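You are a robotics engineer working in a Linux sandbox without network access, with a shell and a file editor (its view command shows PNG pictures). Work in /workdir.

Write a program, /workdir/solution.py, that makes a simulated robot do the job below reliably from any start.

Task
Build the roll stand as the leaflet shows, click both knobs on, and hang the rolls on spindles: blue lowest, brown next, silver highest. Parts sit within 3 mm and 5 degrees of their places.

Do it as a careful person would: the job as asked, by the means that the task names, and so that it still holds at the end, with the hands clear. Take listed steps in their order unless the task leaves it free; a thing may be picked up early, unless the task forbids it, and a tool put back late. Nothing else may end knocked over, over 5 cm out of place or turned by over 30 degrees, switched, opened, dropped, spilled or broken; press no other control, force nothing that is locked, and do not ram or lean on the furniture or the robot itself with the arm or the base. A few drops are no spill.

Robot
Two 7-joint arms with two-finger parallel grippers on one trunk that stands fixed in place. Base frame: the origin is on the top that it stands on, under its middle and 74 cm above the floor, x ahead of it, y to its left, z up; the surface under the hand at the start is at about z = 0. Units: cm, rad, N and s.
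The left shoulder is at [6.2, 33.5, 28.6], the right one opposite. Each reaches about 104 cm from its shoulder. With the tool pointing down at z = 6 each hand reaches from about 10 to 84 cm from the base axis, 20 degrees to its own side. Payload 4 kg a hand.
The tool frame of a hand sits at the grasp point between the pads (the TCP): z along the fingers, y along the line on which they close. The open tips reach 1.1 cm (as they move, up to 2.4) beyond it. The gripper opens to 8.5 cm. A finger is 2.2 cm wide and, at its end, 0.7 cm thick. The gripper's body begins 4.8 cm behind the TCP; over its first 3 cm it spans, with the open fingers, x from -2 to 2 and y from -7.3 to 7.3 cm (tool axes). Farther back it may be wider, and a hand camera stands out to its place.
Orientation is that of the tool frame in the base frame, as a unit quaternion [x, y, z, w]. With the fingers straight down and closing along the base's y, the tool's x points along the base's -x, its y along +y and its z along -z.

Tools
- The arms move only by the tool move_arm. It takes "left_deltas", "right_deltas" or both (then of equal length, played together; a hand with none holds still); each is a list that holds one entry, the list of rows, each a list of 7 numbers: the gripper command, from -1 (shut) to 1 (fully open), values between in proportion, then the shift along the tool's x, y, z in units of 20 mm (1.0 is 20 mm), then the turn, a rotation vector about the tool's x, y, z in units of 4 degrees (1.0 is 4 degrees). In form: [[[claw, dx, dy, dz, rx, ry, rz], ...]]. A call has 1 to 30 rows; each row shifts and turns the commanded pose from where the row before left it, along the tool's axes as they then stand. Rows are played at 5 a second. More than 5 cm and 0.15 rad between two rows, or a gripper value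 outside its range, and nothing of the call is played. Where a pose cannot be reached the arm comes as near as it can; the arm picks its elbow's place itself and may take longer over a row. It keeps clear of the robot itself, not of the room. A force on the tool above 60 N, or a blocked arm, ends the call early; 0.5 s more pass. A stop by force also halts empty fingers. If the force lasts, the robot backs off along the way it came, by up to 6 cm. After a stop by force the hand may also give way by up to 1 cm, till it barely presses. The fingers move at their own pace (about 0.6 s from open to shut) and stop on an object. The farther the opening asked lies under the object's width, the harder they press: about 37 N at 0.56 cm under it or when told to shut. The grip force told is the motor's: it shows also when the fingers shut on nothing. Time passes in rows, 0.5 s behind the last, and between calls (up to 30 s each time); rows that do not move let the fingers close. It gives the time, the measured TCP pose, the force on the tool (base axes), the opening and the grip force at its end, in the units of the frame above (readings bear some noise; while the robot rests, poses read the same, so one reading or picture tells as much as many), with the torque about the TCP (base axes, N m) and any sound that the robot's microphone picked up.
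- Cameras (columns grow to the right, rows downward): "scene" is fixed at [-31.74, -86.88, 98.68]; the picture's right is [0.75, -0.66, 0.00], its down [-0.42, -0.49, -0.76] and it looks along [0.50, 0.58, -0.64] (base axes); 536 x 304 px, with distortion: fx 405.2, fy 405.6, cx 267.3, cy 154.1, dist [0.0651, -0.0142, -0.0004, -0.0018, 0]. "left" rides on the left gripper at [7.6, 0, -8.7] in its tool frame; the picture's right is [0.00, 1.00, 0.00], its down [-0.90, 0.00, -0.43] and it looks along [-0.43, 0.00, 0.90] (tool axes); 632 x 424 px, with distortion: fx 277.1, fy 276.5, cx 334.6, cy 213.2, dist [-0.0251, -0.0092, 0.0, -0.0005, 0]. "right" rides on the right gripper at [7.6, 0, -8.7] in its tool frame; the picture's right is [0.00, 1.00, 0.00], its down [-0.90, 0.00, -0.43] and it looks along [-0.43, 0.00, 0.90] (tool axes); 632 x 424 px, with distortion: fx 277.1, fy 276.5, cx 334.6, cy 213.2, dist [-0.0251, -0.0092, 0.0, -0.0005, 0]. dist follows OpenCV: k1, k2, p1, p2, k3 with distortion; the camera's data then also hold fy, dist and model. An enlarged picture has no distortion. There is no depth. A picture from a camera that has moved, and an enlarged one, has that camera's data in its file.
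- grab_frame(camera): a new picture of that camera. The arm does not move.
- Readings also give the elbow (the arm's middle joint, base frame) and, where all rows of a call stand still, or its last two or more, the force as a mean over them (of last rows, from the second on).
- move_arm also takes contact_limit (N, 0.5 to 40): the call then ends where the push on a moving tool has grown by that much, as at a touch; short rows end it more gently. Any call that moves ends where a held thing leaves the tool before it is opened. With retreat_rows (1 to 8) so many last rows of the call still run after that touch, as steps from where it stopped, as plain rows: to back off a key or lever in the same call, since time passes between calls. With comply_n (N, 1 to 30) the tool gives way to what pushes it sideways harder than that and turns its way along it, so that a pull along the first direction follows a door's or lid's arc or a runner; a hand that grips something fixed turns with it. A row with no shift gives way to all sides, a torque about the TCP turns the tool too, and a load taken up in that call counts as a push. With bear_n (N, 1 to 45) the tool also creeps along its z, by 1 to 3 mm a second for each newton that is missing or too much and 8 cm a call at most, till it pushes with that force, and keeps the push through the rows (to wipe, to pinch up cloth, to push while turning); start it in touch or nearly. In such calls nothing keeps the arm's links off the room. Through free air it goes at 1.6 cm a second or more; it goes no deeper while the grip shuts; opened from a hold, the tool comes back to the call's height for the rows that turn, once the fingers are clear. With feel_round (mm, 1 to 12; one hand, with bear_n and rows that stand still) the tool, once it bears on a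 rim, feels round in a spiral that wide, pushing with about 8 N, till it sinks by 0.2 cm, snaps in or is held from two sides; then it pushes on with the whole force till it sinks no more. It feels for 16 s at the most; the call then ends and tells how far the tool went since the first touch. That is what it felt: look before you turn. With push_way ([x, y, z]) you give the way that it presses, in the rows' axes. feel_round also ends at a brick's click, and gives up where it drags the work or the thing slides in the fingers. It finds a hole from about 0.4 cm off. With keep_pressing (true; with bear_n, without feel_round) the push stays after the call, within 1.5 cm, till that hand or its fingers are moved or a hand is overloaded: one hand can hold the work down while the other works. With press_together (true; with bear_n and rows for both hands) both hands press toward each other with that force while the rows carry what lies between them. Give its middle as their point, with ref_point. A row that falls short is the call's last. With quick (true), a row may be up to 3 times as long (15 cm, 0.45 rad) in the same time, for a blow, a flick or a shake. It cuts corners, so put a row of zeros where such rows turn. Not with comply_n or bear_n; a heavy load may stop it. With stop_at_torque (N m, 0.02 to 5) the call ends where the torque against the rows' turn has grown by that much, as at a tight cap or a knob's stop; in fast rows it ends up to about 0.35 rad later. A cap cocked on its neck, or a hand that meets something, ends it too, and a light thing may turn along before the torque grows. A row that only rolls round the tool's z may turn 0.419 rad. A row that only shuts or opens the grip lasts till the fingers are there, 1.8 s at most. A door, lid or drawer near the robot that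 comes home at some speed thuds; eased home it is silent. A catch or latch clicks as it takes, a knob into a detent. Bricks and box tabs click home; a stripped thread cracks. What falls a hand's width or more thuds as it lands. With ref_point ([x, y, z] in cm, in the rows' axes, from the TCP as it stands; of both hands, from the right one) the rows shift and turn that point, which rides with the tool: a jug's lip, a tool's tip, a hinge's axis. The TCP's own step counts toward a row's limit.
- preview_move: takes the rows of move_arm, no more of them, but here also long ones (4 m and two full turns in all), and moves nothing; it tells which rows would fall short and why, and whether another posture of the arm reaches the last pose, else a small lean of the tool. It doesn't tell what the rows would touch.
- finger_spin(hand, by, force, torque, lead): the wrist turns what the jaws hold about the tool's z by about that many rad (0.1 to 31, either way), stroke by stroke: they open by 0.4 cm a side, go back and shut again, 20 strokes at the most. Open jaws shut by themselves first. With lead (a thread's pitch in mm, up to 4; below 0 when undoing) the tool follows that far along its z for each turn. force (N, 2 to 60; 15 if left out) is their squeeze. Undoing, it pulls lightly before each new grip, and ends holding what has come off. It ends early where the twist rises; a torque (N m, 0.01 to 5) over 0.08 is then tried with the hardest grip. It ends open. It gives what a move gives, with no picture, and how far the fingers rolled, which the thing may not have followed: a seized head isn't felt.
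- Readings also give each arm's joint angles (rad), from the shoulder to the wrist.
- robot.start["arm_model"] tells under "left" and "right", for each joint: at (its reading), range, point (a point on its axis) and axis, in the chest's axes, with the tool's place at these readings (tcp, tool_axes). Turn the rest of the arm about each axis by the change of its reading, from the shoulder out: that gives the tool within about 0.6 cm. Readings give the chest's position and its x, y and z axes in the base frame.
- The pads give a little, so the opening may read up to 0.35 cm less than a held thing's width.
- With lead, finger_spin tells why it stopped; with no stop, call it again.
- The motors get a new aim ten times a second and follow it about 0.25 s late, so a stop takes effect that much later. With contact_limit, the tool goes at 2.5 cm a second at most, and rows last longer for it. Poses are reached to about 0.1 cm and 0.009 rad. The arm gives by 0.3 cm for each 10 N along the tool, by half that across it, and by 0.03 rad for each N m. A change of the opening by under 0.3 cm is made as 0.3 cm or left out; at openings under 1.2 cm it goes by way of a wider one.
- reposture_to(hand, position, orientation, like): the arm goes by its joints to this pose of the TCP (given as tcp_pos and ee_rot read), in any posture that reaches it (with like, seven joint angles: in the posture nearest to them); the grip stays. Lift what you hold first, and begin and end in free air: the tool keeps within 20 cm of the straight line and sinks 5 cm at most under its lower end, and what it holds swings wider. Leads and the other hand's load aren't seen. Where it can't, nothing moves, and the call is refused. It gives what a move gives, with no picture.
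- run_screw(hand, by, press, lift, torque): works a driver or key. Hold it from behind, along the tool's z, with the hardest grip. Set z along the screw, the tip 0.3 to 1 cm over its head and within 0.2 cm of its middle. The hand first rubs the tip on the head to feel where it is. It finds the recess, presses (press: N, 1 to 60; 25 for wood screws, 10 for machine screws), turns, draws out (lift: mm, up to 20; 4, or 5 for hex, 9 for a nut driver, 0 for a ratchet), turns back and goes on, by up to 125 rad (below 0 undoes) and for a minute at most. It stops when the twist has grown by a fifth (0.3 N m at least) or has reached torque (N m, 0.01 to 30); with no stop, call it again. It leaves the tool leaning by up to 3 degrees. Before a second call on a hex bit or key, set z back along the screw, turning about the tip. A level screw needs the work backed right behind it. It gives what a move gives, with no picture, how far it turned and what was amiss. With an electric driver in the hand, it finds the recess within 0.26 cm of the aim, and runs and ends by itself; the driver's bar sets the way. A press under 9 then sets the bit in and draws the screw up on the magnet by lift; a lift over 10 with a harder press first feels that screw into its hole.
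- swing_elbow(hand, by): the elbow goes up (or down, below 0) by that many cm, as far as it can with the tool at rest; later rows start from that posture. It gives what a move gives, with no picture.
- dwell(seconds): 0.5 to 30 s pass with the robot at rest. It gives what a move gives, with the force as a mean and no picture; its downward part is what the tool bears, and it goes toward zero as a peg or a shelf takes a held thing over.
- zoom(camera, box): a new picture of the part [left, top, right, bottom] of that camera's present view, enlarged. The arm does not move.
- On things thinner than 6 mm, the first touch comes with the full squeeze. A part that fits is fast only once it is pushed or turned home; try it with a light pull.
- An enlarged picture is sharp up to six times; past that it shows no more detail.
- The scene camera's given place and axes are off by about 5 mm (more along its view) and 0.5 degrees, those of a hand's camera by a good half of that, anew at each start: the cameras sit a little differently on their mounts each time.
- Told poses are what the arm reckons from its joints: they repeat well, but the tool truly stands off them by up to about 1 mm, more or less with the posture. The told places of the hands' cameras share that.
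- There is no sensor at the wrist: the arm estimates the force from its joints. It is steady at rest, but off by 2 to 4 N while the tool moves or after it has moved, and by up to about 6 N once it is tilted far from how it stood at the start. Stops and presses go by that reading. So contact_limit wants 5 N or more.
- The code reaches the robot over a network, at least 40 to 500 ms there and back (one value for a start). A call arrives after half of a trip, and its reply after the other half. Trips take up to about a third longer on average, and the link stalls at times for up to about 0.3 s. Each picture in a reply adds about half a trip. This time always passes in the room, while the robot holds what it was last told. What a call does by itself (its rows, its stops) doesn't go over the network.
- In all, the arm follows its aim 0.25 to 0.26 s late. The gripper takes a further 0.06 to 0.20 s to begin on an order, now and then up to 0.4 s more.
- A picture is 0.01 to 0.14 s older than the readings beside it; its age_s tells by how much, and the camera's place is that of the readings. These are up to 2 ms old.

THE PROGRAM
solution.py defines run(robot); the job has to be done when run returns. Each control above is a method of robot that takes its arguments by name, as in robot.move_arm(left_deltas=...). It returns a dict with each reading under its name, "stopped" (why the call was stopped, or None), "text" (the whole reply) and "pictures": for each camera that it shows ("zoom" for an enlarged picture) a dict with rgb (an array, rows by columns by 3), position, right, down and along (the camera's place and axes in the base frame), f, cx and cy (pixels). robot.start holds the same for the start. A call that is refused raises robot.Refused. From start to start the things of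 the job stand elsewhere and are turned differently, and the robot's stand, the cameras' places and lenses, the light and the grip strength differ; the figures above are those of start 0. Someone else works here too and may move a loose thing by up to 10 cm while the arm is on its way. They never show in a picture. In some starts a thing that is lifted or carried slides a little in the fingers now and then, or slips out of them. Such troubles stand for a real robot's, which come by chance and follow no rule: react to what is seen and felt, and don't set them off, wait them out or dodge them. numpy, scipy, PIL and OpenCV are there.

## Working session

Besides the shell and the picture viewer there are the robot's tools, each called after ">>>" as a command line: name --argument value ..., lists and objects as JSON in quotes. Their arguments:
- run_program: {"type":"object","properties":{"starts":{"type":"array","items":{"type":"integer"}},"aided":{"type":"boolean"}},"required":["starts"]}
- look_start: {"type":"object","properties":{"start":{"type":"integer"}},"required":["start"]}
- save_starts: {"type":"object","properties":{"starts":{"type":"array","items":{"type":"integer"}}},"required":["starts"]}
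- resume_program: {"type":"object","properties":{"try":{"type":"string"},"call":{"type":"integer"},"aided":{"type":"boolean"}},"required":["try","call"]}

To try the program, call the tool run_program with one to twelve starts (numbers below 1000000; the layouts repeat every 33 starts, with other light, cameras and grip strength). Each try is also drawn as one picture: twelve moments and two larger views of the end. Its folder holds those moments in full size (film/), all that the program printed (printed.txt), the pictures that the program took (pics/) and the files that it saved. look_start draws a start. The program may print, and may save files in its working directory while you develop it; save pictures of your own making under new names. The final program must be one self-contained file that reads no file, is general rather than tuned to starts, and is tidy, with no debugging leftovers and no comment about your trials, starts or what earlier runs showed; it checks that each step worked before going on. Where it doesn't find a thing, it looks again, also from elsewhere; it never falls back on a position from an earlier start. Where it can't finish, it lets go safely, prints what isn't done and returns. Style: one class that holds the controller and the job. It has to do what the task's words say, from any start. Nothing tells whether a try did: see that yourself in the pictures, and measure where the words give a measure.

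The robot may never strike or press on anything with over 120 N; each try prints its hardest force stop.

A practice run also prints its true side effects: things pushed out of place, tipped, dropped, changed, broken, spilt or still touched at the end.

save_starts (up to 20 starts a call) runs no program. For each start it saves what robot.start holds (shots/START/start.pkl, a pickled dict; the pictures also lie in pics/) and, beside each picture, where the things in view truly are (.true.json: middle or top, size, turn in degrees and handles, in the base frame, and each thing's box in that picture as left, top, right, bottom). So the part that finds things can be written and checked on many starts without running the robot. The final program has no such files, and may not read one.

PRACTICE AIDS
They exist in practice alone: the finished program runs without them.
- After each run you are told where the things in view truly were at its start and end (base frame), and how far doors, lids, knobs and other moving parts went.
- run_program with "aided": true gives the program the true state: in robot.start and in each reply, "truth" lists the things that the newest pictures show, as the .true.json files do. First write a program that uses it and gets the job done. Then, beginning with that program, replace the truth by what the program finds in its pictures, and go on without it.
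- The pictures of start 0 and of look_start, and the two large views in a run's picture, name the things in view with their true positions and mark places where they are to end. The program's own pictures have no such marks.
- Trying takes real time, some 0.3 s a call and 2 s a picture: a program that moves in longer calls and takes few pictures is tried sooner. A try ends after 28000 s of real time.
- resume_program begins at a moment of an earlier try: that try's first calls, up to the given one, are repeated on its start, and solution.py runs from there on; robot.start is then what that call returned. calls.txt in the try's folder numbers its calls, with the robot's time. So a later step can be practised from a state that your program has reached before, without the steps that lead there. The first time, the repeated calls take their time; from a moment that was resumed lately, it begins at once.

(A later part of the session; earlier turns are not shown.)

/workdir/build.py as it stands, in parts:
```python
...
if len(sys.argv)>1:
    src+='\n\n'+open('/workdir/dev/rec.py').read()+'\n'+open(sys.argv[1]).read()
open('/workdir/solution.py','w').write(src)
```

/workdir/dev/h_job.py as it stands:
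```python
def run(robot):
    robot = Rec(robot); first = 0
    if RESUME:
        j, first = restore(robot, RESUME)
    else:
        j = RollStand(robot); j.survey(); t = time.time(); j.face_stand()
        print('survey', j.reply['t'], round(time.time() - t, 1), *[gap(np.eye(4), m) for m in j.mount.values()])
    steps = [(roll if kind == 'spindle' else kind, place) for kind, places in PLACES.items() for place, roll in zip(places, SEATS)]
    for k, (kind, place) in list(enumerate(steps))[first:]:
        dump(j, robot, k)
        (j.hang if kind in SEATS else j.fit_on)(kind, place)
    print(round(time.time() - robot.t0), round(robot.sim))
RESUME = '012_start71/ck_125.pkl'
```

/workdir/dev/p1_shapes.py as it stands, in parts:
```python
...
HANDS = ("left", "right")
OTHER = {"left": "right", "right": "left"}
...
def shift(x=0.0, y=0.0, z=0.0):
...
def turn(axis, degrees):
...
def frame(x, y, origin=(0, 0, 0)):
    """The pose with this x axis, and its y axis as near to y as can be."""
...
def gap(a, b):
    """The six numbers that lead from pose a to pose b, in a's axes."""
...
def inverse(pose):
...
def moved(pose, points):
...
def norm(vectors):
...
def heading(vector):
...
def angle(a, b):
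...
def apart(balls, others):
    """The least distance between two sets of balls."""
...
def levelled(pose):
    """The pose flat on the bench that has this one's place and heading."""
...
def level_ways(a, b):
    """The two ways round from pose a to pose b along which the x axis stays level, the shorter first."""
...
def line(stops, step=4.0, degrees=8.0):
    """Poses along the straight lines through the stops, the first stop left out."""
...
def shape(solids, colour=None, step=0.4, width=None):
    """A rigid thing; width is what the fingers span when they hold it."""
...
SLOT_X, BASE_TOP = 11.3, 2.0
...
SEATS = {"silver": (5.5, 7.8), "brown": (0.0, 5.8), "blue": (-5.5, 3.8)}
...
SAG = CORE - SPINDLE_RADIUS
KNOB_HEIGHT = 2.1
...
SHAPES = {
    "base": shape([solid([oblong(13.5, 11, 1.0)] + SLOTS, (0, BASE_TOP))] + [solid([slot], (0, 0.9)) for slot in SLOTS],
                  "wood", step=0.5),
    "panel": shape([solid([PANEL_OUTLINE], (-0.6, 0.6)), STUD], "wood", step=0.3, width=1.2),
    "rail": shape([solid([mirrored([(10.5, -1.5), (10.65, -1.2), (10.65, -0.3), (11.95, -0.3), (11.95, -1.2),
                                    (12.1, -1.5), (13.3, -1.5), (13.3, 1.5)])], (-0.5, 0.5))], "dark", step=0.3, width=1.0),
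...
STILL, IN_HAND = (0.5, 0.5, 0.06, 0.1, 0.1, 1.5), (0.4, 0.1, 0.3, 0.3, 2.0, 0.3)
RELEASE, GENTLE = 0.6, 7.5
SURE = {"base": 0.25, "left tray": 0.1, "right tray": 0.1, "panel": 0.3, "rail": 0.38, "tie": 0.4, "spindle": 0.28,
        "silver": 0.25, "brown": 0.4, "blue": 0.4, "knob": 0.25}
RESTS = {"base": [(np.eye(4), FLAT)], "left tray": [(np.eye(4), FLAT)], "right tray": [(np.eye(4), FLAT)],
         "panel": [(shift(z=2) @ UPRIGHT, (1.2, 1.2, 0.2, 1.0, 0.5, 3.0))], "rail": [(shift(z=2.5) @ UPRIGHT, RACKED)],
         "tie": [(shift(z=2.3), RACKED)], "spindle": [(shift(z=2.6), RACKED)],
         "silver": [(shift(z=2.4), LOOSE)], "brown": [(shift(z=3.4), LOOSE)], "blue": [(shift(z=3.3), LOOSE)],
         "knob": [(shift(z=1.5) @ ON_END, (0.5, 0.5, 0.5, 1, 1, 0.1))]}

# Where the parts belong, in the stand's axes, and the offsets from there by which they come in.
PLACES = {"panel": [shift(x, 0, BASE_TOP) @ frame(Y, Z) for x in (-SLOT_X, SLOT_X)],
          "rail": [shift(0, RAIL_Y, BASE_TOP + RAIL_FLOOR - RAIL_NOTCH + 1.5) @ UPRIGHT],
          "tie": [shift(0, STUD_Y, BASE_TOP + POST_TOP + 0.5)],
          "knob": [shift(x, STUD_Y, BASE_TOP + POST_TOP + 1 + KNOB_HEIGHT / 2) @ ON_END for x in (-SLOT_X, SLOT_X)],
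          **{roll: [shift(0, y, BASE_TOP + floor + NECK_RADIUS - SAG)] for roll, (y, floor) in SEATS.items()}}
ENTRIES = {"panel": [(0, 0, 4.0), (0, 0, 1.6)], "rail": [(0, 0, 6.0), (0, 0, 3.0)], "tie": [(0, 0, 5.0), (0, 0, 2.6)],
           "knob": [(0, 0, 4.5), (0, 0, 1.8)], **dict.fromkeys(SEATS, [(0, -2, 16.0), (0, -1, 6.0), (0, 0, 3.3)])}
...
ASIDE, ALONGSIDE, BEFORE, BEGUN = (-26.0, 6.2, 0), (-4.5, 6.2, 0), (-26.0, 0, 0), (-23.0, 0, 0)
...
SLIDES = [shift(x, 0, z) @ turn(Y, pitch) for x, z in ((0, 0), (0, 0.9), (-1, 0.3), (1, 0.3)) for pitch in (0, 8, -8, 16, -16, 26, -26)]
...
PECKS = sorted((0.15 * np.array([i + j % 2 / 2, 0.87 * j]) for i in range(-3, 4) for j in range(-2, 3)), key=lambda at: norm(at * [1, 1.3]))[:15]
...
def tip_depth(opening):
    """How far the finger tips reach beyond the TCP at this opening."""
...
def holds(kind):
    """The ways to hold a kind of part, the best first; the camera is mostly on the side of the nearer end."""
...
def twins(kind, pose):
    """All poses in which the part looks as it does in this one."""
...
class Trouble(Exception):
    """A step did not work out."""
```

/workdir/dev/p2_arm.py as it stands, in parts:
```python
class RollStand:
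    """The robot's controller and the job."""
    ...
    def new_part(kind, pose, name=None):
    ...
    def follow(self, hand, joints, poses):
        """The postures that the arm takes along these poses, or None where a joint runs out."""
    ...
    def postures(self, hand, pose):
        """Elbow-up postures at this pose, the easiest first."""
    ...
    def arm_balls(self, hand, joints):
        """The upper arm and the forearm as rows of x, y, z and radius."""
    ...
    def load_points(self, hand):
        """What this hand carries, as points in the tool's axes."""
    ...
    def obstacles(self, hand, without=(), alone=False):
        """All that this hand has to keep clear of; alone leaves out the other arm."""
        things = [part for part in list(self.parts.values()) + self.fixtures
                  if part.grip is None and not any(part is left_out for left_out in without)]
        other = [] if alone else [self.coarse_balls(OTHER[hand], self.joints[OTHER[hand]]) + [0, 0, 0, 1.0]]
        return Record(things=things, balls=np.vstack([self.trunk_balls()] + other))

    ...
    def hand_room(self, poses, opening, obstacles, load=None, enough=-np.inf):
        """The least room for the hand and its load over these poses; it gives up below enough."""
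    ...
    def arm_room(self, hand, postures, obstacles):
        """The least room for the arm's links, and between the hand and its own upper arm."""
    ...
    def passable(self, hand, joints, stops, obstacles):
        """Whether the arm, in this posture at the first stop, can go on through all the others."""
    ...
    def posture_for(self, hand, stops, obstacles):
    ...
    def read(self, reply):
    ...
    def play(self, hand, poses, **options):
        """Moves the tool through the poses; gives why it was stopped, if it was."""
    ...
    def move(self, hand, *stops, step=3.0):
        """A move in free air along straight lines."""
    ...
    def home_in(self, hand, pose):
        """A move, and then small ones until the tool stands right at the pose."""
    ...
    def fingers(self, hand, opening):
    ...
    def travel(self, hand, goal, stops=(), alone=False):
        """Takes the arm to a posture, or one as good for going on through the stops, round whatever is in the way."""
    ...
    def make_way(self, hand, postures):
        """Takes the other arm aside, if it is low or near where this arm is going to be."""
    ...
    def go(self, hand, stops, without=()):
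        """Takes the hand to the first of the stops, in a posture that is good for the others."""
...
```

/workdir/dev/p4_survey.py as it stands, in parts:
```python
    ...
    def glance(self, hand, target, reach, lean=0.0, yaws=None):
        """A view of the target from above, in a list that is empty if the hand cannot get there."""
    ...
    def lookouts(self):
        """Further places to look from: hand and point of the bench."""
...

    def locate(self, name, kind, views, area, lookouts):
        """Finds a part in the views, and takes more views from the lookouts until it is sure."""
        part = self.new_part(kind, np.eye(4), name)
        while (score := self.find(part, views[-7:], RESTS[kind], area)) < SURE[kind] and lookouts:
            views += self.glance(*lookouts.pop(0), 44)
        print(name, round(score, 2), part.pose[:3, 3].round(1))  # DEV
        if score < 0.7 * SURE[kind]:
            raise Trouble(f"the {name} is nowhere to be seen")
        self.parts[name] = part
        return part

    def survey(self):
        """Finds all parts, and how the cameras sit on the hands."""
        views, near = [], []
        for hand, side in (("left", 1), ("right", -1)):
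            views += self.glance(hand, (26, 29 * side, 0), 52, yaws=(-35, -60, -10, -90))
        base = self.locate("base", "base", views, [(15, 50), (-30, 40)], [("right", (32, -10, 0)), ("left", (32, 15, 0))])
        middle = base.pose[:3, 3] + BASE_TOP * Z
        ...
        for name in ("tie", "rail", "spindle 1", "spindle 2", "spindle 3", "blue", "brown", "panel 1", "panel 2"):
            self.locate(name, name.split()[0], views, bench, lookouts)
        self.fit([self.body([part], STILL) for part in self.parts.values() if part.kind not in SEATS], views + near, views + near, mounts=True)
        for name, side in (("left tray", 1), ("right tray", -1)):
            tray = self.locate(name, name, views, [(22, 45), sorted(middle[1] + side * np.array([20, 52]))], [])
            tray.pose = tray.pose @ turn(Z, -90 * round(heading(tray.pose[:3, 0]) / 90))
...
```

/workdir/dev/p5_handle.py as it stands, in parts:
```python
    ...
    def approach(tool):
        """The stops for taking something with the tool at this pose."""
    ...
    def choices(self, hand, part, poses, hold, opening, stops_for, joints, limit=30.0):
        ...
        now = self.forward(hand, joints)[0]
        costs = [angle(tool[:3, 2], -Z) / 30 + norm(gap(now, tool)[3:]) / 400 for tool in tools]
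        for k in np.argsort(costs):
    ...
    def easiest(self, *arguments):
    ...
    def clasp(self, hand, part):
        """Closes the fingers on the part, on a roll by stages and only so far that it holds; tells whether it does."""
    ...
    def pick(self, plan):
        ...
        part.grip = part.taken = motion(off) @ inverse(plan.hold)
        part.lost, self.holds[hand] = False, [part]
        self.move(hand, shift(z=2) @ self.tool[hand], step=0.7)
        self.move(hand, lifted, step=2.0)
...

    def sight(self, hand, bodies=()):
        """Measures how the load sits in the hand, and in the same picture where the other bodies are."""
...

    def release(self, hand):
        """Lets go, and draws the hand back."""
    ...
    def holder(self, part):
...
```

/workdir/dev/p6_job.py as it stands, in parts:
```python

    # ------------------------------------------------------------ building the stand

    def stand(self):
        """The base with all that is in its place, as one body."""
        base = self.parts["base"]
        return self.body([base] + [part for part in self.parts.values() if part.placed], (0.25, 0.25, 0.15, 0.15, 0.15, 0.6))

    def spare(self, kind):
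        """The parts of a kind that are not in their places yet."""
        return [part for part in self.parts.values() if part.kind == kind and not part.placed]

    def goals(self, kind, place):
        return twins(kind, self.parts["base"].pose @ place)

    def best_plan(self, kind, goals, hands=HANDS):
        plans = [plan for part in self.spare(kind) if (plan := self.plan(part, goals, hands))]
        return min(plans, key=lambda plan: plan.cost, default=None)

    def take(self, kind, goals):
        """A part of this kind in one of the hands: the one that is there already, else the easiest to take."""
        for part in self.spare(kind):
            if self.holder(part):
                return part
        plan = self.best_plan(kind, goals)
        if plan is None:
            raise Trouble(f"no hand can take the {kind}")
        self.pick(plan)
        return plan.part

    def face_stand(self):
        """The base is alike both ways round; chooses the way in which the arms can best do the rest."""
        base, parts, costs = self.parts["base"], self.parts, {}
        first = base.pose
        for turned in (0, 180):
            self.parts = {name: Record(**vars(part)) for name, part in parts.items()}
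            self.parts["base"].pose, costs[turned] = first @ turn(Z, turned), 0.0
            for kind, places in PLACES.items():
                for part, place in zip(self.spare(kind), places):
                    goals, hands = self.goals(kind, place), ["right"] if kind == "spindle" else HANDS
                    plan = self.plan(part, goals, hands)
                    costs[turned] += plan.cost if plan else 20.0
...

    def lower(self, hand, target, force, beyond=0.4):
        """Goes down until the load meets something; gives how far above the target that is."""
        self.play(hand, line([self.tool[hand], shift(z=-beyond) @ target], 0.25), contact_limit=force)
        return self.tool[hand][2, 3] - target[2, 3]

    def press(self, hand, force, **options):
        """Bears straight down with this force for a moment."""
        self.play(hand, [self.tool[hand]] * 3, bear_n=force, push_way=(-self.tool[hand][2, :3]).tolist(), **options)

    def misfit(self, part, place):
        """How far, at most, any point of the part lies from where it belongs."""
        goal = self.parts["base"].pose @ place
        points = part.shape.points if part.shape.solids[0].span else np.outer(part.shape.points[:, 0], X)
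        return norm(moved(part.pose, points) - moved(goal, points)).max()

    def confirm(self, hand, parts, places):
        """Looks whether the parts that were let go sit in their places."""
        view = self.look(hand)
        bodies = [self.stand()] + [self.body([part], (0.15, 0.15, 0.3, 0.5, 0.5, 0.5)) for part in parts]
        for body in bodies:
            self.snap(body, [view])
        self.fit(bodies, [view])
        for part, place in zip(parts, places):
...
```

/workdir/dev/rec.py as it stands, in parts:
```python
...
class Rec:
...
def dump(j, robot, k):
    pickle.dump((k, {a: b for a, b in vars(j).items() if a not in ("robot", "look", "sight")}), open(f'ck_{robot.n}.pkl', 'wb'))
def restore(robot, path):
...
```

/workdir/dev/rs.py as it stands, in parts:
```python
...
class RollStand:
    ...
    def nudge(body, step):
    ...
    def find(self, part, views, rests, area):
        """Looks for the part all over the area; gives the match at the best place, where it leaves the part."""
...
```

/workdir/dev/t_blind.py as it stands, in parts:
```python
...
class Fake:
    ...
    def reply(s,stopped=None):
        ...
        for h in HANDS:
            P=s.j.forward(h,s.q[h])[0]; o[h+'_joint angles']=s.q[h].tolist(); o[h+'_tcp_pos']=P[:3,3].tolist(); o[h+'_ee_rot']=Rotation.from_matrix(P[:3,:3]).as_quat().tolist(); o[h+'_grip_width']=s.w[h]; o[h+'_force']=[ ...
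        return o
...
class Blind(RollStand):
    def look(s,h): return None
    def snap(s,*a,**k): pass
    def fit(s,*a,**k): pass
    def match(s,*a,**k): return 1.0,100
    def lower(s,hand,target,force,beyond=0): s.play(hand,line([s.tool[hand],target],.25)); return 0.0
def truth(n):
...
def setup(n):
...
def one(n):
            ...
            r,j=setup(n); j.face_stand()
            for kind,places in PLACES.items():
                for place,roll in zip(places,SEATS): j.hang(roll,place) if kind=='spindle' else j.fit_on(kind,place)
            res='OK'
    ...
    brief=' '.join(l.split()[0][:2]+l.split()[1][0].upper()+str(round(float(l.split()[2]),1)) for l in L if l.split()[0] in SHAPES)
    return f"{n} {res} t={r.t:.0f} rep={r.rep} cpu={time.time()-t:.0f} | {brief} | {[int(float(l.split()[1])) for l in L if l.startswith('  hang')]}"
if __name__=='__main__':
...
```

```bash
cd /workdir; python3 - <<'EOF'
def sub(path, old, new, count=1):
    s=open(path).read(); assert s.count(old)>=1, (path, old); open(path,'w').write(s.replace(old,new,count))
def cut(path, start, end, new):
    s=open(path).read(); a=s.index(start); b=s.index(end,a) if end else len(s); open(path,'w').write(s[:a]+new+s[b:])
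p='dev/p1_shapes.py'
sub(p,'''
# Where the parts belong''','''FALLEN = {kind: [(shift(z=height + 0.8) @ turn(X, flip), (0.8, 0.8, 0.8, 4.0, 4.0, 2.5)) for flip in (0, 180)[:1 + (kind == "panel")]]
          for kind, height in dict(panel=0.6, rail=0.5, tie=0.5, spindle=0.8, silver=1.75, brown=2.15, blue=2.05, knob=1.0).items()}

# Where the parts belong''')
p='dev/p2_arm.py'
sub(p,'''if part.grip is None and not any(''','''if part.grip is None and not part.lost and not any(''')
p='dev/p4_survey.py'
cut(p,'    def locate(','    def survey(','''    def locate(self, part, views, rests, area, lookouts):
        """Finds a part in the views, and takes more views from the lookouts until it is sure."""
        while (score := self.find(part, views[-7:], rests, area)) < SURE[part.kind] and lookouts:
            views += self.glance(*lookouts.pop(0), 44)
        print(part.name, round(score, 2), part.pose[:3, 3].round(1))  # DEV
        if score < 0.7 * SURE[part.kind]:
            raise Trouble(f"the {part.name} is nowhere to be seen")

    def discover(self, name, views, area, lookouts):
        """Finds a part that is not known yet."""
        kind = name.rstrip(" 123")
        part = self.new_part(kind, np.eye(4), name)
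        self.locate(part, views, RESTS[kind], area, lookouts)
        self.parts[name] = part
        return part

''')
sub(p,'self.locate("base", "base", views,','self.discover("base", views,')
sub(p,'self.locate(name, name.split()[0], views, bench, lookouts)','self.discover(name, views, bench, lookouts)',2)
sub(p,'self.locate(name, name, views,','self.discover(name, views,')
open(p,'a').write('''
    def views_of(self, spot, reach):
        """Two views of a spot from different sides, by an empty hand if there is one."""
        views = []
        for hand in sorted(HANDS, key=lambda side: norm(self.arms[side].points[0, :3] - spot) + 100 * len(self.holds[side])):
            for yaws in ((-60, -40, -80, -100), (-150, -170, 170, 120)):
                views += self.glance(hand, spot, reach, 10, yaws) if len(views) < 2 else []
        return views

    def find_again(self, part):
        """Looks for a part that has been moved or has fallen, round where it last was."""
        last, spot = part.pose, part.pose[:3, 3] * [1, 1, 0]
        rests = RESTS[part.kind] + FALLEN[part.kind] + [(inverse(levelled(last)) @ last, (0.8, 0.8, 0.8, 4.0, 4.0, 2.5))]
        try:
            self.locate(part, self.views_of(spot, 36), rests, [(at - 24, at + 24) for at in spot[:2]], self.lookouts())
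        except Trouble:
            part.pose = last
            raise
        part.lost = False

    def find_stand(self):
        """Looks at the stand from above, and all round for it if it has been moved."""
        base = self.parts["base"]
        last, parts = base.pose, self.parts
        views, found = self.views_of(last[:3, 3] + BASE_TOP * Z, 40), []
        self.parts = {name: part for name, part in parts.items() if part.place is None}
        self.find(base, views, RESTS["base"], [(at - 14, at + 14) for at in last[:2, 3]])
        self.parts = parts
        for base.pose in (last, base.pose @ turn(Z, 180 * (angle(base.pose[:3, 0], last[:3, 0]) > 90))):
            stand = self.stand()
            self.snap(stand, views)
            self.fit([stand], views)
            found.append((self.match(base, views)[0], base.pose))
        score, base.pose = max(found, key=lambda item: item[0])
        print("stand", round(score, 2), gap(last, base.pose))  # DEV
        self.stand()
        self.stand_checked = True
''')
p='dev/p5_handle.py'
sub(p,'''        costs = [angle(tool[:3, 2], -Z) / 30 + norm(gap(now, tool)[3:]) / 400 for tool in tools]''',
'''        costs = [angle(tool[:3, 2], -Z) / 30 + norm(gap(now, tool)[3:]) / 400 + 0.6 * (pose[2, 3] - poses[0][2, 3])
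                 for pose, tool in zip(poses, tools)]''')
sub(p,'''        part.lost, self.holds[hand] = False, [part]
''','''        part.home, part.lost, self.holds[hand] = part.pose, False, [part]
''')
cut(p,'    def sight(','    def release(','''    def load_body(self, hand, views):
        """What the hand holds, as a body that lies on its edges; where it does not show, it is sought further off."""
        parts, pads, found = self.holds[hand], self.tool[hand] @ shift(z=1.2), []
        for slide in SLIDES:
            for part in parts:
                part.pose = pads @ slide @ shift(z=-1.2) @ part.taken
            body = self.body(parts, IN_HAND, pads)
            self.snap(body, views)
            self.fit([body], views)
            found.append((self.match(parts[0], views)[0] * (0.75 if found else 1.0), body))
            if found[0][0] > 0.6 * SURE[parts[0].kind]:
                break
        body = max(found, key=lambda item: item[0])[1]
        self.nudge(body, np.zeros(6))
        body.slid = body is not found[0][1] or norm(body.went / body.spread) > 3
        return body

    def sight(self, *hands, bodies=()):
        """Measures how the loads sit in these hands, and in the same pictures where the other bodies are."""
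        views = [self.look(hand) for hand in hands]
        loads = [self.load_body(hand, views) for hand in hands]
        for body in bodies:
            self.snap(body, views)
        self.fit([*loads, *bodies], views)
        for hand, load in zip(hands, loads):
            for part in load.parts:
                part.grip = inverse(self.tool[hand]) @ part.pose
                if load.slid or len(hands) > 1:
                    part.taken = part.grip
        print("  hand", *[f"{b.went[[0, 1, 2, 4, 5]]} {self.match(b.parts[0], views)[0]:.2f}" + " SLID" * getattr(b, "slid", 0) * 1 for b in [*loads, *bodies]])  # DEV
        return views

''')
sub(p,'''        body.slid = body is not found[0][1] or norm(body.went / body.spread) > 3''','''        body.slid = bool(body is not found[0][1] or norm(body.went / body.spread) > 3)''')
open(p,'a').write('''
    def lower(self, hand, target, force, beyond=0.4):
        """Goes down until the load meets something; gives how far above the target that is."""
        self.play(hand, line([self.tool[hand], shift(z=-beyond) @ target], 0.25), contact_limit=force)
        return self.tool[hand][2, 3] - target[2, 3]

    def put_back(self, hand):
        """Returns the hand's load to where it was taken from."""
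        load = self.holds[hand]
        back, grasp, lifted = self.approach(load[0].home @ inverse(load[0].grip))
        self.go(hand, [lifted, grasp, back])
        self.lower(hand, grasp, 8)
        self.release(hand)

    def withdraw(self, hand):
        """Takes a hand that is close to something out of the work."""
        if self.hand_room([self.tool[hand]], self.width[hand], self.obstacles(hand, alone=True), self.load_points(hand)) < 3 or self.tool[hand][2, 3] < 12:
            if not self.holds[hand]:
                self.fingers(hand, self.width[hand] + RELEASE)
            away = shift(z=7) @ self.tool[hand] if self.holds[hand] else self.tool[hand] @ shift(z=-7)
            self.play(hand, line([self.tool[hand], away], 0.5), contact_limit=25)
''')
open('dev/p6_job.py','w').write('''
    # ------------------------------------------------------------ building the stand

    def stand(self):
        """The base, flat on the bench, with all that is in its place, as one body."""
        base, built = self.parts["base"], [part for part in self.parts.values() if part.place is not None]
        base.pose = levelled(base.pose)
        for part in built:
            part.pose = base.pose @ part.place
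        return self.body([base] + built, (0.25, 0.25, 0.15, 0.15, 0.15, 0.6))

    def spare(self, kind):
        """The parts of a kind that are not in their places yet."""
        return [part for part in self.parts.values() if part.kind == kind and part.place is None]

    def goals(self, kind, place):
        """The poses in which to let go of a part for this place; a roll may sink the last bit by itself."""
        lifts = (0.3, 0.9, 1.4, 1.9) if kind in SEATS else (0.0,)
        return [pose for lift in lifts for pose in twins(kind, shift(z=lift) @ self.parts["base"].pose @ place)]

    def take(self, kind, goals, hands=HANDS):
        """A part of this kind in one of the hands: the one that is there already, else the easiest to take."""
        for part in self.spare(kind):
            if self.holder(part):
                return part
        plans = [plan for part in self.spare(kind) if (plan := self.plan(part, goals, [hand for hand in hands if not self.holds[hand]]))]
        if not plans:
            raise Trouble(f"no hand can take the {kind}")
        plan = min(plans, key=lambda plan: plan.cost)
        self.pick(plan)
        return plan.part

    def face_stand(self):
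        """The base is alike both ways round; chooses the way in which the arms can best do the rest."""
        base, parts, costs = self.parts["base"], self.parts, {}
        first = base.pose
        for turned in (0, 180):
            self.parts = {name: Record(**vars(part)) for name, part in parts.items()}
            self.parts["base"].pose, costs[turned] = first @ turn(Z, turned), 0.0
            for kind, places in PLACES.items():
                for part, place in zip(self.spare(kind), places):
                    plan = self.plan(part, self.goals(kind, place))
                    costs[turned] += plan.cost if plan else 20.0
                    part.pose = self.parts["base"].pose @ place
        print("facing", costs)  # DEV
        self.parts, base.pose = parts, first @ turn(Z, min(costs, key=costs.get))

    def aim(self, hand, part, place, offset):
        """Brings the part to this offset from its place on the stand; gives the tool's pose for the place itself."""
        base = self.parts["base"]
        for _ in range(3):
            last = base.pose
            views = self.sight(hand, bodies=[self.stand()])
            score, seen = self.match(base, views)
            if score < 0.17 and seen > 8 and not self.stand_checked:
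                base.pose = last
                raise Trouble("the stand is not where it was")
            above = base.pose @ shift(*offset) @ place @ inverse(part.grip)
            off = gap(self.tool[hand], above)
            self.home_in(hand, above)
            if norm(off[:3]) < 0.3 and norm(off[3:]) < 1.0:
                break
        return base.pose @ place @ inverse(part.grip)

    def press(self, hand, force, **options):
        """Bears straight down with this force for a moment."""
        self.play(hand, [self.tool[hand]] * 3, bear_n=force, push_way=(-self.tool[hand][2, :3]).tolist(), **options)

    def misfit(self, part, place):
        """How far, at most, any point of the part lies from where it belongs."""
        goal = self.parts["base"].pose @ place
        points = part.shape.points if part.shape.solids[0].span else np.outer(part.shape.points[:, 0], X)
        return norm(moved(part.pose, points) - moved(goal, points)).max()

    def overview(self, hand):
        """A view of the whole stand, from its front if the arm can get there."""
        base = self.parts["base"].pose
        return self.glance(hand, moved(base, 8 * Z), 28, 25, heading(base[:3, 1]) + np.array([0, 30, -30, 60, -60, 90, -90]))

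    def amiss(self, parts, places, views):
        """Those of the parts that the views do not show in their places."""
        bodies = [self.stand()]
        for part, place in zip(parts, places):
            part.pose = self.parts["base"].pose @ place
            bodies.append(self.body([part], (0.15, 0.15, 0.3, 0.5, 0.5, 0.5)))
        for body in bodies:
            self.snap(body, views)
        self.fit(bodies, views)
        for part, place in zip(parts, places):  # DEV
            print("  confirm", part.name, round(self.match(part, views)[0], 2), round(self.misfit(part, place), 2), gap(place, inverse(self.parts["base"].pose) @ part.pose))  # DEV
        return [part for part, place in zip(parts, places)
                if self.match(part, views)[0] < 0.5 * SURE[part.kind] or self.misfit(part, place) > 0.6]

    def confirm(self, hand, parts, places, views):
        """Checks that the parts which were let go sit in their places; in doubt, also from further off."""
        if self.amiss(parts, places, views) and self.amiss(parts, places, self.overview(hand) or views):
            for part in parts:
                part.lost = True
            raise Trouble(f"the {parts[0].name} does not sit in its place")
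        for part, place in zip(parts, places):
            part.place = place
        self.stand()

    def fit_on(self, kind, place):
        """Puts a part of the stand in its place."""
        part = self.take(kind, self.goals(kind, place))
        hand, delivery = self.holder(part), partial(self.delivery, kind)
        goal = self.easiest(hand, part, self.goals(kind, place), inverse(part.grip), part.shape.width + RELEASE, delivery, self.joints[hand])[1]
        if goal is None:
            self.put_back(hand)
            raise Trouble(f"the {part.name} cannot be put in as it was held")
        place = inverse(self.parts["base"].pose) @ goal
        self.go(hand, delivery(goal @ inverse(part.grip)))
        target = self.aim(hand, part, place, ENTRIES[kind][-1])
        if kind == "knob":
            self.click_on(hand, part, target)
        else:
            height = self.lower(hand, target, 8)
            print("  lower", round(height, 2), self.reply[hand + "_force"], bool(self.reply["stopped"]))  # DEV
            if height > 0.5:
                self.press(hand, 12, feel_round=3)
                print("  feel", gap(target, self.tool[hand]))  # DEV
            self.sight(hand, bodies=[self.stand()])
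            print("  misfit", round(self.misfit(part, place), 2))  # DEV
            if self.misfit(part, place) > 0.75:
                raise Trouble(f"the {part.name} does not go in")
            self.release(hand)
        self.confirm(hand, [part], [place], [self.look(hand)])

    def click_on(self, hand, knob, target):
        """Feels for the stud with the knob's bore, and pushes the knob down until it snaps."""
        across = frame(np.cross(target[:3, 1], Z), target[:3, 1])[:3, :2]
        self.heard = ""
        for offset in PECKS:
            trial = shift(*across @ offset) @ target
            self.home_in(hand, shift(z=1.6) @ trial)
            height = self.lower(hand, trial, 6, 0.0)
            print(f"  ({offset} {height:.2f})", end="")  # DEV
            if height < 0.6:
                break
        else:
            raise Trouble("the knob does not find its stud")
        seated = shift(z=-height) @ self.tool[hand]
        self.lower(hand, seated, 30, 1.2)
        print("  push", gap(seated, self.tool[hand])[2], self.reply[hand + "_force"], self.heard)  # DEV
        top = moved(seated @ knob.grip, KNOB_HEIGHT / 2 * X)
        self.release(hand)
        if "snap" not in self.heard:
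            away = self.tool[hand]
            pressing = shift(*top - moved(away, tip_depth(0) * Z)) @ away
            self.fingers(hand, 0)
            self.move(hand, shift(z=2) @ pressing)
            self.lower(hand, pressing, 38, 1.3)
            print("  press", gap(pressing, self.tool[hand])[2], self.reply[hand + "_force"], self.heard)  # DEV
            self.play(hand, line([self.tool[hand], shift(z=2) @ pressing, away], 1.5))
            self.fingers(hand, knob.shape.width + RELEASE)
        if "snap" not in self.heard:
            knob.lost = True
            raise Trouble("the knob did not click")

    # ------------------------------------------------------------ hanging the rolls

    def carrying_way(self, hand, roll, place, start, joints, obstacles):
        """Where to let go of the roll, and tool poses that lead there from the start with it kept level; or None."""
        hold, delivery, opening = inverse(roll.grip), partial(self.delivery, roll.kind), roll.shape.width + RELEASE
        load = moved(roll.grip, np.vstack([SHAPES[kind].points[::12] for kind in ("spindle", roll.kind)]))
        goals = self.goals(roll.kind, place)
        choices = [choice for side in (1, -1)
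                   for choice in self.choices(hand, roll, [goal for goal in goals if side * goal[:3, 0] @ goals[0][:3, 0] > 0],
                                              hold, opening, delivery, joints)]
        for _, goal, _ in sorted(choices, key=lambda choice: choice[0]):
            stops = delivery(goal @ hold)
            for way in level_ways(start, stops[0] @ roll.grip):
                way = [pose @ hold for pose in way]
                if self.hand_room(way, opening, obstacles, load, 1.0) >= 1.0 and self.passable(hand, joints, way + stops[1:], obstacles):
                    return goal, way + stops[1:]
        return None

    def meeting(self, roll, spindle, place):
        """A posture and the further stops for each hand, which bring the spindle into the roll high above the stand."""
        hand, other = self.holder(spindle), self.holder(roll)
        side = 1 if other == "left" else -1
        obstacles = {each: self.obstacles(each, alone=True) for each in HANDS}
        for flip, yaw, y, x in itertools.product((0, 180), (0, 20, -20, 40, -40), (16, 6, 26), (34, 42, 28)):
            pose = shift(x, side * y, 25) @ turn(Z, 90 * side + yaw)
            stops = [pose @ shift(*offset) @ inverse(spindle.grip) for offset in (ASIDE, ALONGSIDE, ASIDE, BEFORE, (0, 0, 0))]
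            stops.append(stops[-1] @ shift(z=-7))
            joints, pose = self.posture_for(hand, stops, obstacles[hand]), pose @ turn(Z, flip)
            for posture in self.postures(other, pose @ inverse(roll.grip))[:3] if joints is not None else []:
                near = np.vstack([self.arm_balls(hand, each) for each in self.follow(hand, joints, line(stops, 3.0))[::-4]])
                if apart(near, self.arm_balls(other, posture)) > 3:
                    if found := self.carrying_way(other, roll, place, pose, posture, obstacles[other]):
                        return {other: (posture, found[1]), hand: (joints, stops[1:])}
        raise Trouble(f"the hands cannot bring a spindle and the {roll.name} roll together")

    def thread(self, roll, spindle, place):
        """Pushes the spindle through the roll until both ends stand out alike, and leaves it lying there."""
        hand, other = self.holder(spindle), self.holder(roll)
        ways = self.meeting(roll, spindle, place)
        self.make_way(other, [ways[other][0]])
        for each in (other, hand):
            self.travel(each, *ways[each], alone=True)

        def tool_at(*offset):
            axis = roll.pose[:3, 0] * np.sign(roll.pose[:3, 0] @ spindle.pose[:3, 0])
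            return frame(axis, spindle.pose[:3, 1], roll.pose[:3, 3]) @ shift(*offset) @ inverse(spindle.grip)

        self.move(hand, tool_at(*ALONGSIDE))
        for _ in range(2):
            views = self.sight(other, hand)
        self.move(hand, tool_at(*ASIDE), tool_at(*BEFORE))
        self.home_in(hand, tool_at(*BEFORE))
        before = self.match(roll, [self.look(other)])[0]
        stopped = self.play(hand, line([self.tool[hand], tool_at(*BEGUN)], 0.5), contact_limit=7)
        after = self.match(roll, [self.look(other)])[0]
        print("  begun", round(before, 2), round(after, 2), stopped)  # DEV
        if stopped or after < 0.8 * before or self.play(hand, line([self.tool[hand], tool_at(0, 0, 0)], 1.0), contact_limit=8):
            self.move(hand, tool_at(*BEFORE), step=1.0)
            raise Trouble("the spindle does not go into the roll")
        self.sight(other, hand)
        print("  thread", gap(tool_at(0, 0, 0) @ spindle.grip, spindle.pose), self.reply[hand + "_force"])  # DEV
        self.move(hand, shift(*roll.pose[:3, 0] * (roll.pose[:3, 0] @ (roll.pose[:3, 3] - spindle.pose[:3, 3]))) @ self.tool[hand])
        self.release(hand)
        self.holds[other].append(spindle)
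        spindle.grip = spindle.taken = roll.taken = roll.grip
        spindle.pose = roll.pose
        self.look(hand)  # DEV

    def hang(self, kind, place):
        """Puts a spindle through a roll, and lays it in its notches."""
        roll = self.take(kind, self.goals(kind, place))
        hand = self.holder(roll)
        spindle = self.take("spindle", [], [OTHER[hand]])
        if self.holder(spindle) != hand:
            self.thread(roll, spindle, place)
        found = self.carrying_way(hand, roll, place, roll.pose, self.joints[hand], self.obstacles(hand, alone=True))
        if found is None:
            raise Trouble(f"no level way for the {kind} roll")
        goal, stops = found
        goal = inverse(self.parts["base"].pose) @ goal
        print("  hang", np.round(angle(stops[-1][:3, 2], -Z)), round(goal[2, 3] - place[2, 3], 1), self.reply["t"])  # DEV
        self.make_way(hand, self.follow(hand, self.joints[hand], line(stops, 3.0))[::-4])
        self.move(hand, *stops[1:-3], step=2.5)
        height = self.lower(hand, self.aim(hand, roll, goal, ENTRIES[kind][-1]), 7, 0.0)
        self.sight(hand, bodies=[self.stand()])
        print("  lower", round(height, 2), self.reply[hand + "_force"], bool(self.reply["stopped"]), round(self.misfit(roll, goal), 2))  # DEV
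        if self.misfit(roll, goal) > 0.9:
            raise Trouble(f"the {kind} roll's spindle does not go into its notches")
        self.release(hand)
        place = frame(goal[:3, 0], goal[:3, 1], place[:3, 3])
        self.confirm(hand, [roll, spindle], [place, shift(z=SAG) @ place], [self.look(hand)] + self.overview(hand))

    # ------------------------------------------------------------ the job

    def remaining(self):
        """The steps that are not done yet, in the leaflet's order."""
        filled = [part.place[:3, 3] for part in self.parts.values() if part.place is not None]
        return [(kind, place) for kind, places in PLACES.items() for place in places
                if not any(norm(at - place[:3, 3]) < 0.1 for at in filled)]

    def recover(self):
        """Takes the hands out of the work, and finds out where things are now."""
        for hand in HANDS:
            self.withdraw(hand)
        self.find_stand()
        for part in self.parts.values():
            if part.lost:
                self.find_again(part)

    def step(self, kind, place, tries=5):
        """Does one step, and after a trouble tries it again."""
        self.stand_checked = False
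        for attempt in range(tries):
            try:
                if attempt:
                    self.recover()
                return self.hang(kind, place) if kind in SEATS else self.fit_on(kind, place)
            except Trouble as trouble:
                print(f"Trouble: {trouble}.")
        raise Trouble(f"the {kind} could not be put in its place")

    def leave(self):
        """Sets down what the hands still hold, and takes them clear."""
        for hand in HANDS:
            try:
                self.withdraw(hand)
                if self.holds[hand]:
                    self.put_back(hand)
            except Trouble as trouble:
                print(f"Trouble: {trouble}.")

    def work(self):
        try:
            self.survey()
            self.face_stand()
            for kind, place in self.remaining():
                self.step(kind, place)
            print("The stand is built and the three rolls hang on it.")
        except Trouble as trouble:
            print(f"Giving up: {trouble}. Not in place: {', '.join(kind for kind, _ in self.remaining())}.")
        self.leave()
''')
open('dev/h_job.py','w').write('''def run(robot):
    robot = Rec(robot)
    if RESUME:
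        j, _ = restore(robot, RESUME); j.survey = j.face_stand = lambda: None
    else:
        j = RollStand(robot)
    step = j.step
    def logged(*a):
        dump(j, robot, 0); print('#', robot.n, a[0]); step(*a)
    j.step = logged
    j.work()
    print(round(time.time() - robot.t0), round(robot.sim), j.reply['t'])
RESUME = None
''')
sub('dev/rec.py','("robot", "look", "sight")','("robot", "look", "sight", "step", "survey", "face_stand")')
p='dev/t_blind.py'
sub(p,"o[h+'_force']=[0,0,0]","o[h+'_force']=[0,0,0]; o[h+'_grasp_force']=10.0; o['heard']='snap'")
sub(p,"""            for kind,places in PLACES.items():
                for place,roll in zip(places,SEATS): j.hang(roll,place) if kind=='spindle' else j.fit_on(kind,place)""",
"""            for kind,place in j.remaining(): (j.hang if kind in SEATS else j.fit_on)(kind,place)""")
sub(p,"{[int(float(l.split()[1])) for l in L if l.startswith('  hang')]}","{[' '.join(l.split()[1:3]) for l in L if l.startswith('  hang')]}")
sub(p,"    def lower(s,","    def clasp(s,hand,part): s.asked[hand]=part.shape.width; s.play(hand,[s.tool[hand]]); return True\n    def lower(s,")
EOF
python3 build.py dev/h_job.py; cd dev; OMP_NUM_THREADS=1 timeout 550 python3 t_blind.py 0 1 2 4 5 6
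```

```text
0 Traceback (most recent call last):
  File "/workdir/dev/t_blind.py", line 73, in one
    for kind,place in j.remaining(): (j.hang if kind in SEATS else j.fit_on)(kind,place)
                                     ~~~~~~~~~~~~~~~~~~~~~~~~~~~~~~~~~~~~~~~^^^^^^^^^^^^
  File "/workdir/dev/rs.py", line 1550, in fit_on
    part = self.take(kind, self.goals(kind, place))
  File "/workdir/dev/rs.py", line 1474, in take
    self.pick(plan)
    ~~~~~~~~~^^^^^^
  File "/workdir/dev/rs.py", line 1363, in pick
    eye = view.pose[:3, 3] - part.pose[:3, 3]
          ^^^^^^^^^
AttributeError: 'NoneType' object has no attribute 'pose'
 t=120 rep=2 cpu=40 | paL1.3 paL1.2 raR0.7 tiR0.7 knR0.6 | []
1 Traceback (most recent call last):
  File "/workdir/dev/t_blind.py", line 73, in one
    for kind,place in j.remaining(): (j.hang if kind in SEATS else j.fit_on)(kind,place)
                                     ~~~~~~~~~~~~~~~~~~~~~~~~~~~~~~~~~~~~~~~^^^^^^^^^^^^
  File "/workdir/dev/rs.py", line 1550, in fit_on
    part = self.take(kind, self.goals(kind, place))
  File "/workdir/dev/rs.py", line 1474, in take
    self.pick(plan)
    ~~~~~~~~~^^^^^^
  File "/workdir/dev/rs.py", line 1363, in pick
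    eye = view.pose[:3, 3] - part.pose[:3, 3]
          ^^^^^^^^^
AttributeError: 'NoneType' object has no attribute 'pose'
 t=117 rep=1 cpu=34 | paL1.4 paL2.8 raR0.8 tiR0.2 knR0.5 | []
2 Traceback (most recent call last):
  File "/workdir/dev/t_blind.py", line 73, in one
    for kind,place in j.remaining(): (j.hang if kind in SEATS else j.fit_on)(kind,place)
                                     ~~~~~~~~~~~~~~~~~~~~~~~~~~~~~~~~~~~~~~~^^^^^^^^^^^^
  File "/workdir/dev/rs.py", line 1550, in fit_on
    part = self.take(kind, self.goals(kind, place))
  File "/workdir/dev/rs.py", line 1474, in take
    self.pick(plan)
    ~~~~~~~~~^^^^^^
  File "/workdir/dev/rs.py", line 1363, in pick
    eye = view.pose[:3, 3] - part.pose[:3, 3]
          ^^^^^^^^^
AttributeError: 'NoneType' object has no attribute 'pose'
 t=129 rep=0 cpu=37 | paL1.5 paL1.4 raR0.5 tiR0.5 knL0.6 | []
4 Traceback (most recent call last):
  File "/workdir/dev/t_blind.py", line 73, in one
    for kind,place in j.remaining(): (j.hang if kind in SEATS else j.fit_on)(kind,place)
                                     ~~~~~~~~~~~~~~~~~~~~~~~~~~~~~~~~~~~~~~~^^^^^^^^^^^^
  File "/workdir/dev/rs.py", line 1550, in fit_on
    part = self.take(kind, self.goals(kind, place))
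  File "/workdir/dev/rs.py", line 1474, in take
    self.pick(plan)
    ~~~~~~~~~^^^^^^
  File "/workdir/dev/rs.py", line 1363, in pick
    eye = view.pose[:3, 3] - part.pose[:3, 3]
          ^^^^^^^^^
AttributeError: 'NoneType' object has no attribute 'pose'
 t=111 rep=0 cpu=40 | paL1.8 paL1.4 raR0.4 tiR0.3 knL3.5 | []
5 Traceback (most recent call last):
  File "/workdir/dev/t_blind.py", line 73, in one
    for kind,place in j.remaining(): (j.hang if kind in SEATS else j.fit_on)(kind,place)
                                     ~~~~~~~~~~~~~~~~~~~~~~~~~~~~~~~~~~~~~~~^^^^^^^^^^^^
  File "/workdir/dev/rs.py", line 1550, in fit_on
    part = self.take(kind, self.goals(kind, place))
  File "/workdir/dev/rs.py", line 1474, in take
    self.pick(plan)
    ~~~~~~~~~^^^^^^
  File "/workdir/dev/rs.py", line 1363, in pick
    eye = view.pose[:3, 3] - part.pose[:3, 3]
          ^^^^^^^^^
AttributeError: 'NoneType' object has no attribute 'pose'
 t=112 rep=0 cpu=29 | paL1.2 paL1.2 raR0.9 tiR0.4 knR0.5 | []
6 TROUBLE no hand can take the panel t=26 rep=0 cpu=27 | paL0.9 | []
```

```bash
cd /workdir/dev; sed -i 's/    def look(s,h): return None/    def look(s,h): return Record(pose=s.tool[h]@s.camera[h])/' t_blind.py; cat /tmp/blind_6.txt | cut -c1-200 | head -30; python3 - <<'EOF'
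from t_blind import *
r,j=setup(6)
for p in j.parts.values(): print(p.name,p.pose[:3,3],heading(p.pose[:3,0]))
print(j.limits)
EOF
```

```text
facing {0: np.float64(37.541303318585584), 180: np.float64(34.86516498723811)}
panel left 0.91 0.0
 pick panel 2 left [0. 0. 0. 0. 0. 0.] 1.0 100
  hand [0. 0. 0. 0. 0.] 1.00
  hand [0. 0. 0. 0. 0.] 1.00 [0. 0. 0. 0. 0.] 1.00
  hand [0. 0. 0. 0. 0.] 1.00 [0. 0. 0. 0. 0.] 1.00
  lower 0.0 [0, 0, 0] False
  hand [0. 0. 0. 0. 0.] 1.00 [0. 0. 0. 0. 0.] 1.00
  misfit 0.0
  confirm panel 2 1.0 0.0 [ 0.  0. -0.  0.  0.  0.]
Traceback (most recent call last):
  File "/workdir/dev/t_blind.py", line 73, in one
    for kind,place in j.remaining(): (j.hang if kind in SEATS else j.fit_on)(kind,place)
                                     ~~~~~~~~~~~~~~~~~~~~~~~~~~~~~~~~~~~~~~~^^^^^^^^^^^^
  File "/workdir/dev/rs.py", line 1550, in fit_on
    part = self.take(kind, self.goals(kind, place))
  File "/workdir/dev/rs.py", line 1472, in take
    raise Trouble(f"no hand can take the {kind}")
rs.Trouble: no hand can take the panel
 {'left': (array([39.586, 18.031, 17.971]), array([ 0.362,  0.302, -0.069,  1.953,  0.026,  0.888, -1.91 ])), 'right': (array([ 22.002, -43.997,  29.997]), array([-0.   , -0.312,  0.421,  2.11 ,  0.13
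base [28.6 21.6  0. ] -6.000000000000001
panel 1 [43.9  56.7   2.05] -90.0
panel 2 [48.6  56.7   2.05] -90.0
spindle 1 [ 28.7 -12.    2.6] -90.0
blue [31.5 48.3  3.7] -88.0
spindle 2 [ 33.5 -12.    2.6] -90.0
brown [38.7 56.6  3.9] -90.0
spindle 3 [ 38.3 -12.    2.6] -90.0
silver [14.6 47.4  1.7] 101.0
rail [ 48.8 -12.    2.5] -90.0
tie [ 43.6 -12.    2.3] -90.0
knob 1 [ 15.2 -14.4   1.1] 0.0
knob 2 [  7.4 -17.1   1.1] 0.0
right tray [ 36. -12.   0.] 0.0
left tray [35.4 56.6  0. ] 0.0
[(array([0., 0., 1.]), 0.0), (array([-1., -0., -0.]), np.float64(-74.0)), (array([-0., -1., -0.]), np.float64(-78.3)), (array([-0.808,  0.   ,  0.589]), np.float64(-41.22534925345426))]
```

```bash
cd /workdir/dev; cat > t_dbg.py <<'EOF'
from t_blind import *
r,j=setup(6); base=j.parts['base']; first=base.pose
part=j.parts['panel 2']
for turned in (0,180):
    base.pose=first@turn(Z,turned)
    for place in PLACES['panel']:
        goal=base.pose@place
        if goal[0,3]>25: continue
        print(turned,goal[:3,3])
        for cost,hold,op in holds('panel'):
            tool=goal@hold; stops=j.delivery('panel',tool); ob=j.obstacles('left',[part],alone=True)
            ps=j.postures('left',stops[0])
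            fl=[j.follow('left',q,line(stops,3.0)) for q in ps]
            print(round(cost,1),tool[:3,2].round(2),tool[:3,0].round(1),'room %.2f'%j.hand_room(line(stops,1.5),1.8,ob),len(ps),[None if f is None else round(j.arm_room('left',f,ob),1) for f in fl], 'take %.1f'%j.easiest('left',part,[part.pose],hold,op,j.approach,j.joints['left'])[0])
a=j.arms['left']; print(a.low,a.high)
EOF
python3 t_dbg.py
```

```text
0 [17.362 22.781  2.   ]
0.5 [ 0.  0. -1.] [-0.1 -1.   0. ] room 1.67 0 [] take 0.3
0.8 [ 0.  0. -1.] [0.1 1.  0. ] room 0.59 0 [] take 0.6
1.0 [ 0.03  0.26 -0.97] [-0.1 -1.  -0.3] room 4.34 6 [None, None, None, None, None, None] take 0.8
1.3 [ 0.03  0.26 -0.97] [0.1 1.  0.3] room 2.33 4 [None, None, None, None] take 1.1
1.5 [ 0.03  0.26 -0.97] [-0.1 -1.  -0.3] room 4.34 6 [None, None, None, None, None, None] take 0.8
1.8 [ 0.03  0.26 -0.97] [0.1 1.  0.3] room 2.33 5 [None, None, None, None, None] take 1.1
2.0 [ 0.05  0.5  -0.87] [-0.1 -0.9 -0.5] room 5.28 7 [np.float64(3.6), np.float64(3.6), np.float64(3.6), np.float64(3.6), np.float64(3.7), np.float64(3.2), np.float64(-4.5)] take inf
2.3 [ 0.05  0.5  -0.87] [0.1 0.9 0.5] room 4.72 7 [np.float64(3.6), np.float64(3.6), np.float64(3.2), np.float64(-4.5), np.float64(3.6), np.float64(3.6), np.float64(3.6)] take inf
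2.5 [ 0.05  0.5  -0.87] [-0.1 -0.9 -0.5] room 5.90 7 [np.float64(3.6), np.float64(3.6), np.float64(3.7), np.float64(3.6), np.float64(3.7), np.float64(3.4), np.float64(-4.3)] take inf
2.8 [ 0.05  0.5  -0.87] [0.1 0.9 0.5] room 4.61 7 [np.float64(3.6), np.float64(3.6), np.float64(3.4), np.float64(-4.3), np.float64(3.7), np.float64(3.6), np.float64(3.6)] take inf
180 [17.362 22.781  2.   ]
0.5 [ 0.  0. -1.] [0.1 1.  0. ] room 2.31 0 [] take 0.3
0.8 [ 0.  0. -1.] [-0.1 -1.   0. ] room 5.20 0 [] take 0.6
1.0 [-0.03 -0.26 -0.97] [ 0.1  1.  -0.3] room 0.50 0 [] take 0.8
1.3 [-0.03 -0.26 -0.97] [-0.1 -1.   0.3] room 2.34 0 [] take 1.1
1.5 [-0.03 -0.26 -0.97] [ 0.1  1.  -0.3] room 0.52 0 [] take 0.8
1.8 [-0.03 -0.26 -0.97] [-0.1 -1.   0.3] room 2.33 0 [] take 1.1
2.0 [-0.05 -0.5  -0.87] [ 0.1  0.9 -0.5] room 1.08 0 [] take inf
2.3 [-0.05 -0.5  -0.87] [-0.1 -0.9  0.5] room 1.08 0 [] take inf
2.5 [-0.05 -0.5  -0.87] [ 0.1  0.9 -0.5] room 0.94 0 [] take inf
2.8 [-0.05 -0.5  -0.87] [-0.1 -0.9  0.5] room 0.94 0 [] take inf
[-2.994 -2.139 -2.994  0.3   -2.994 -1.982 -2.994] [2.994 2.139 2.994 2.501 2.994 2.002 2.994]
```

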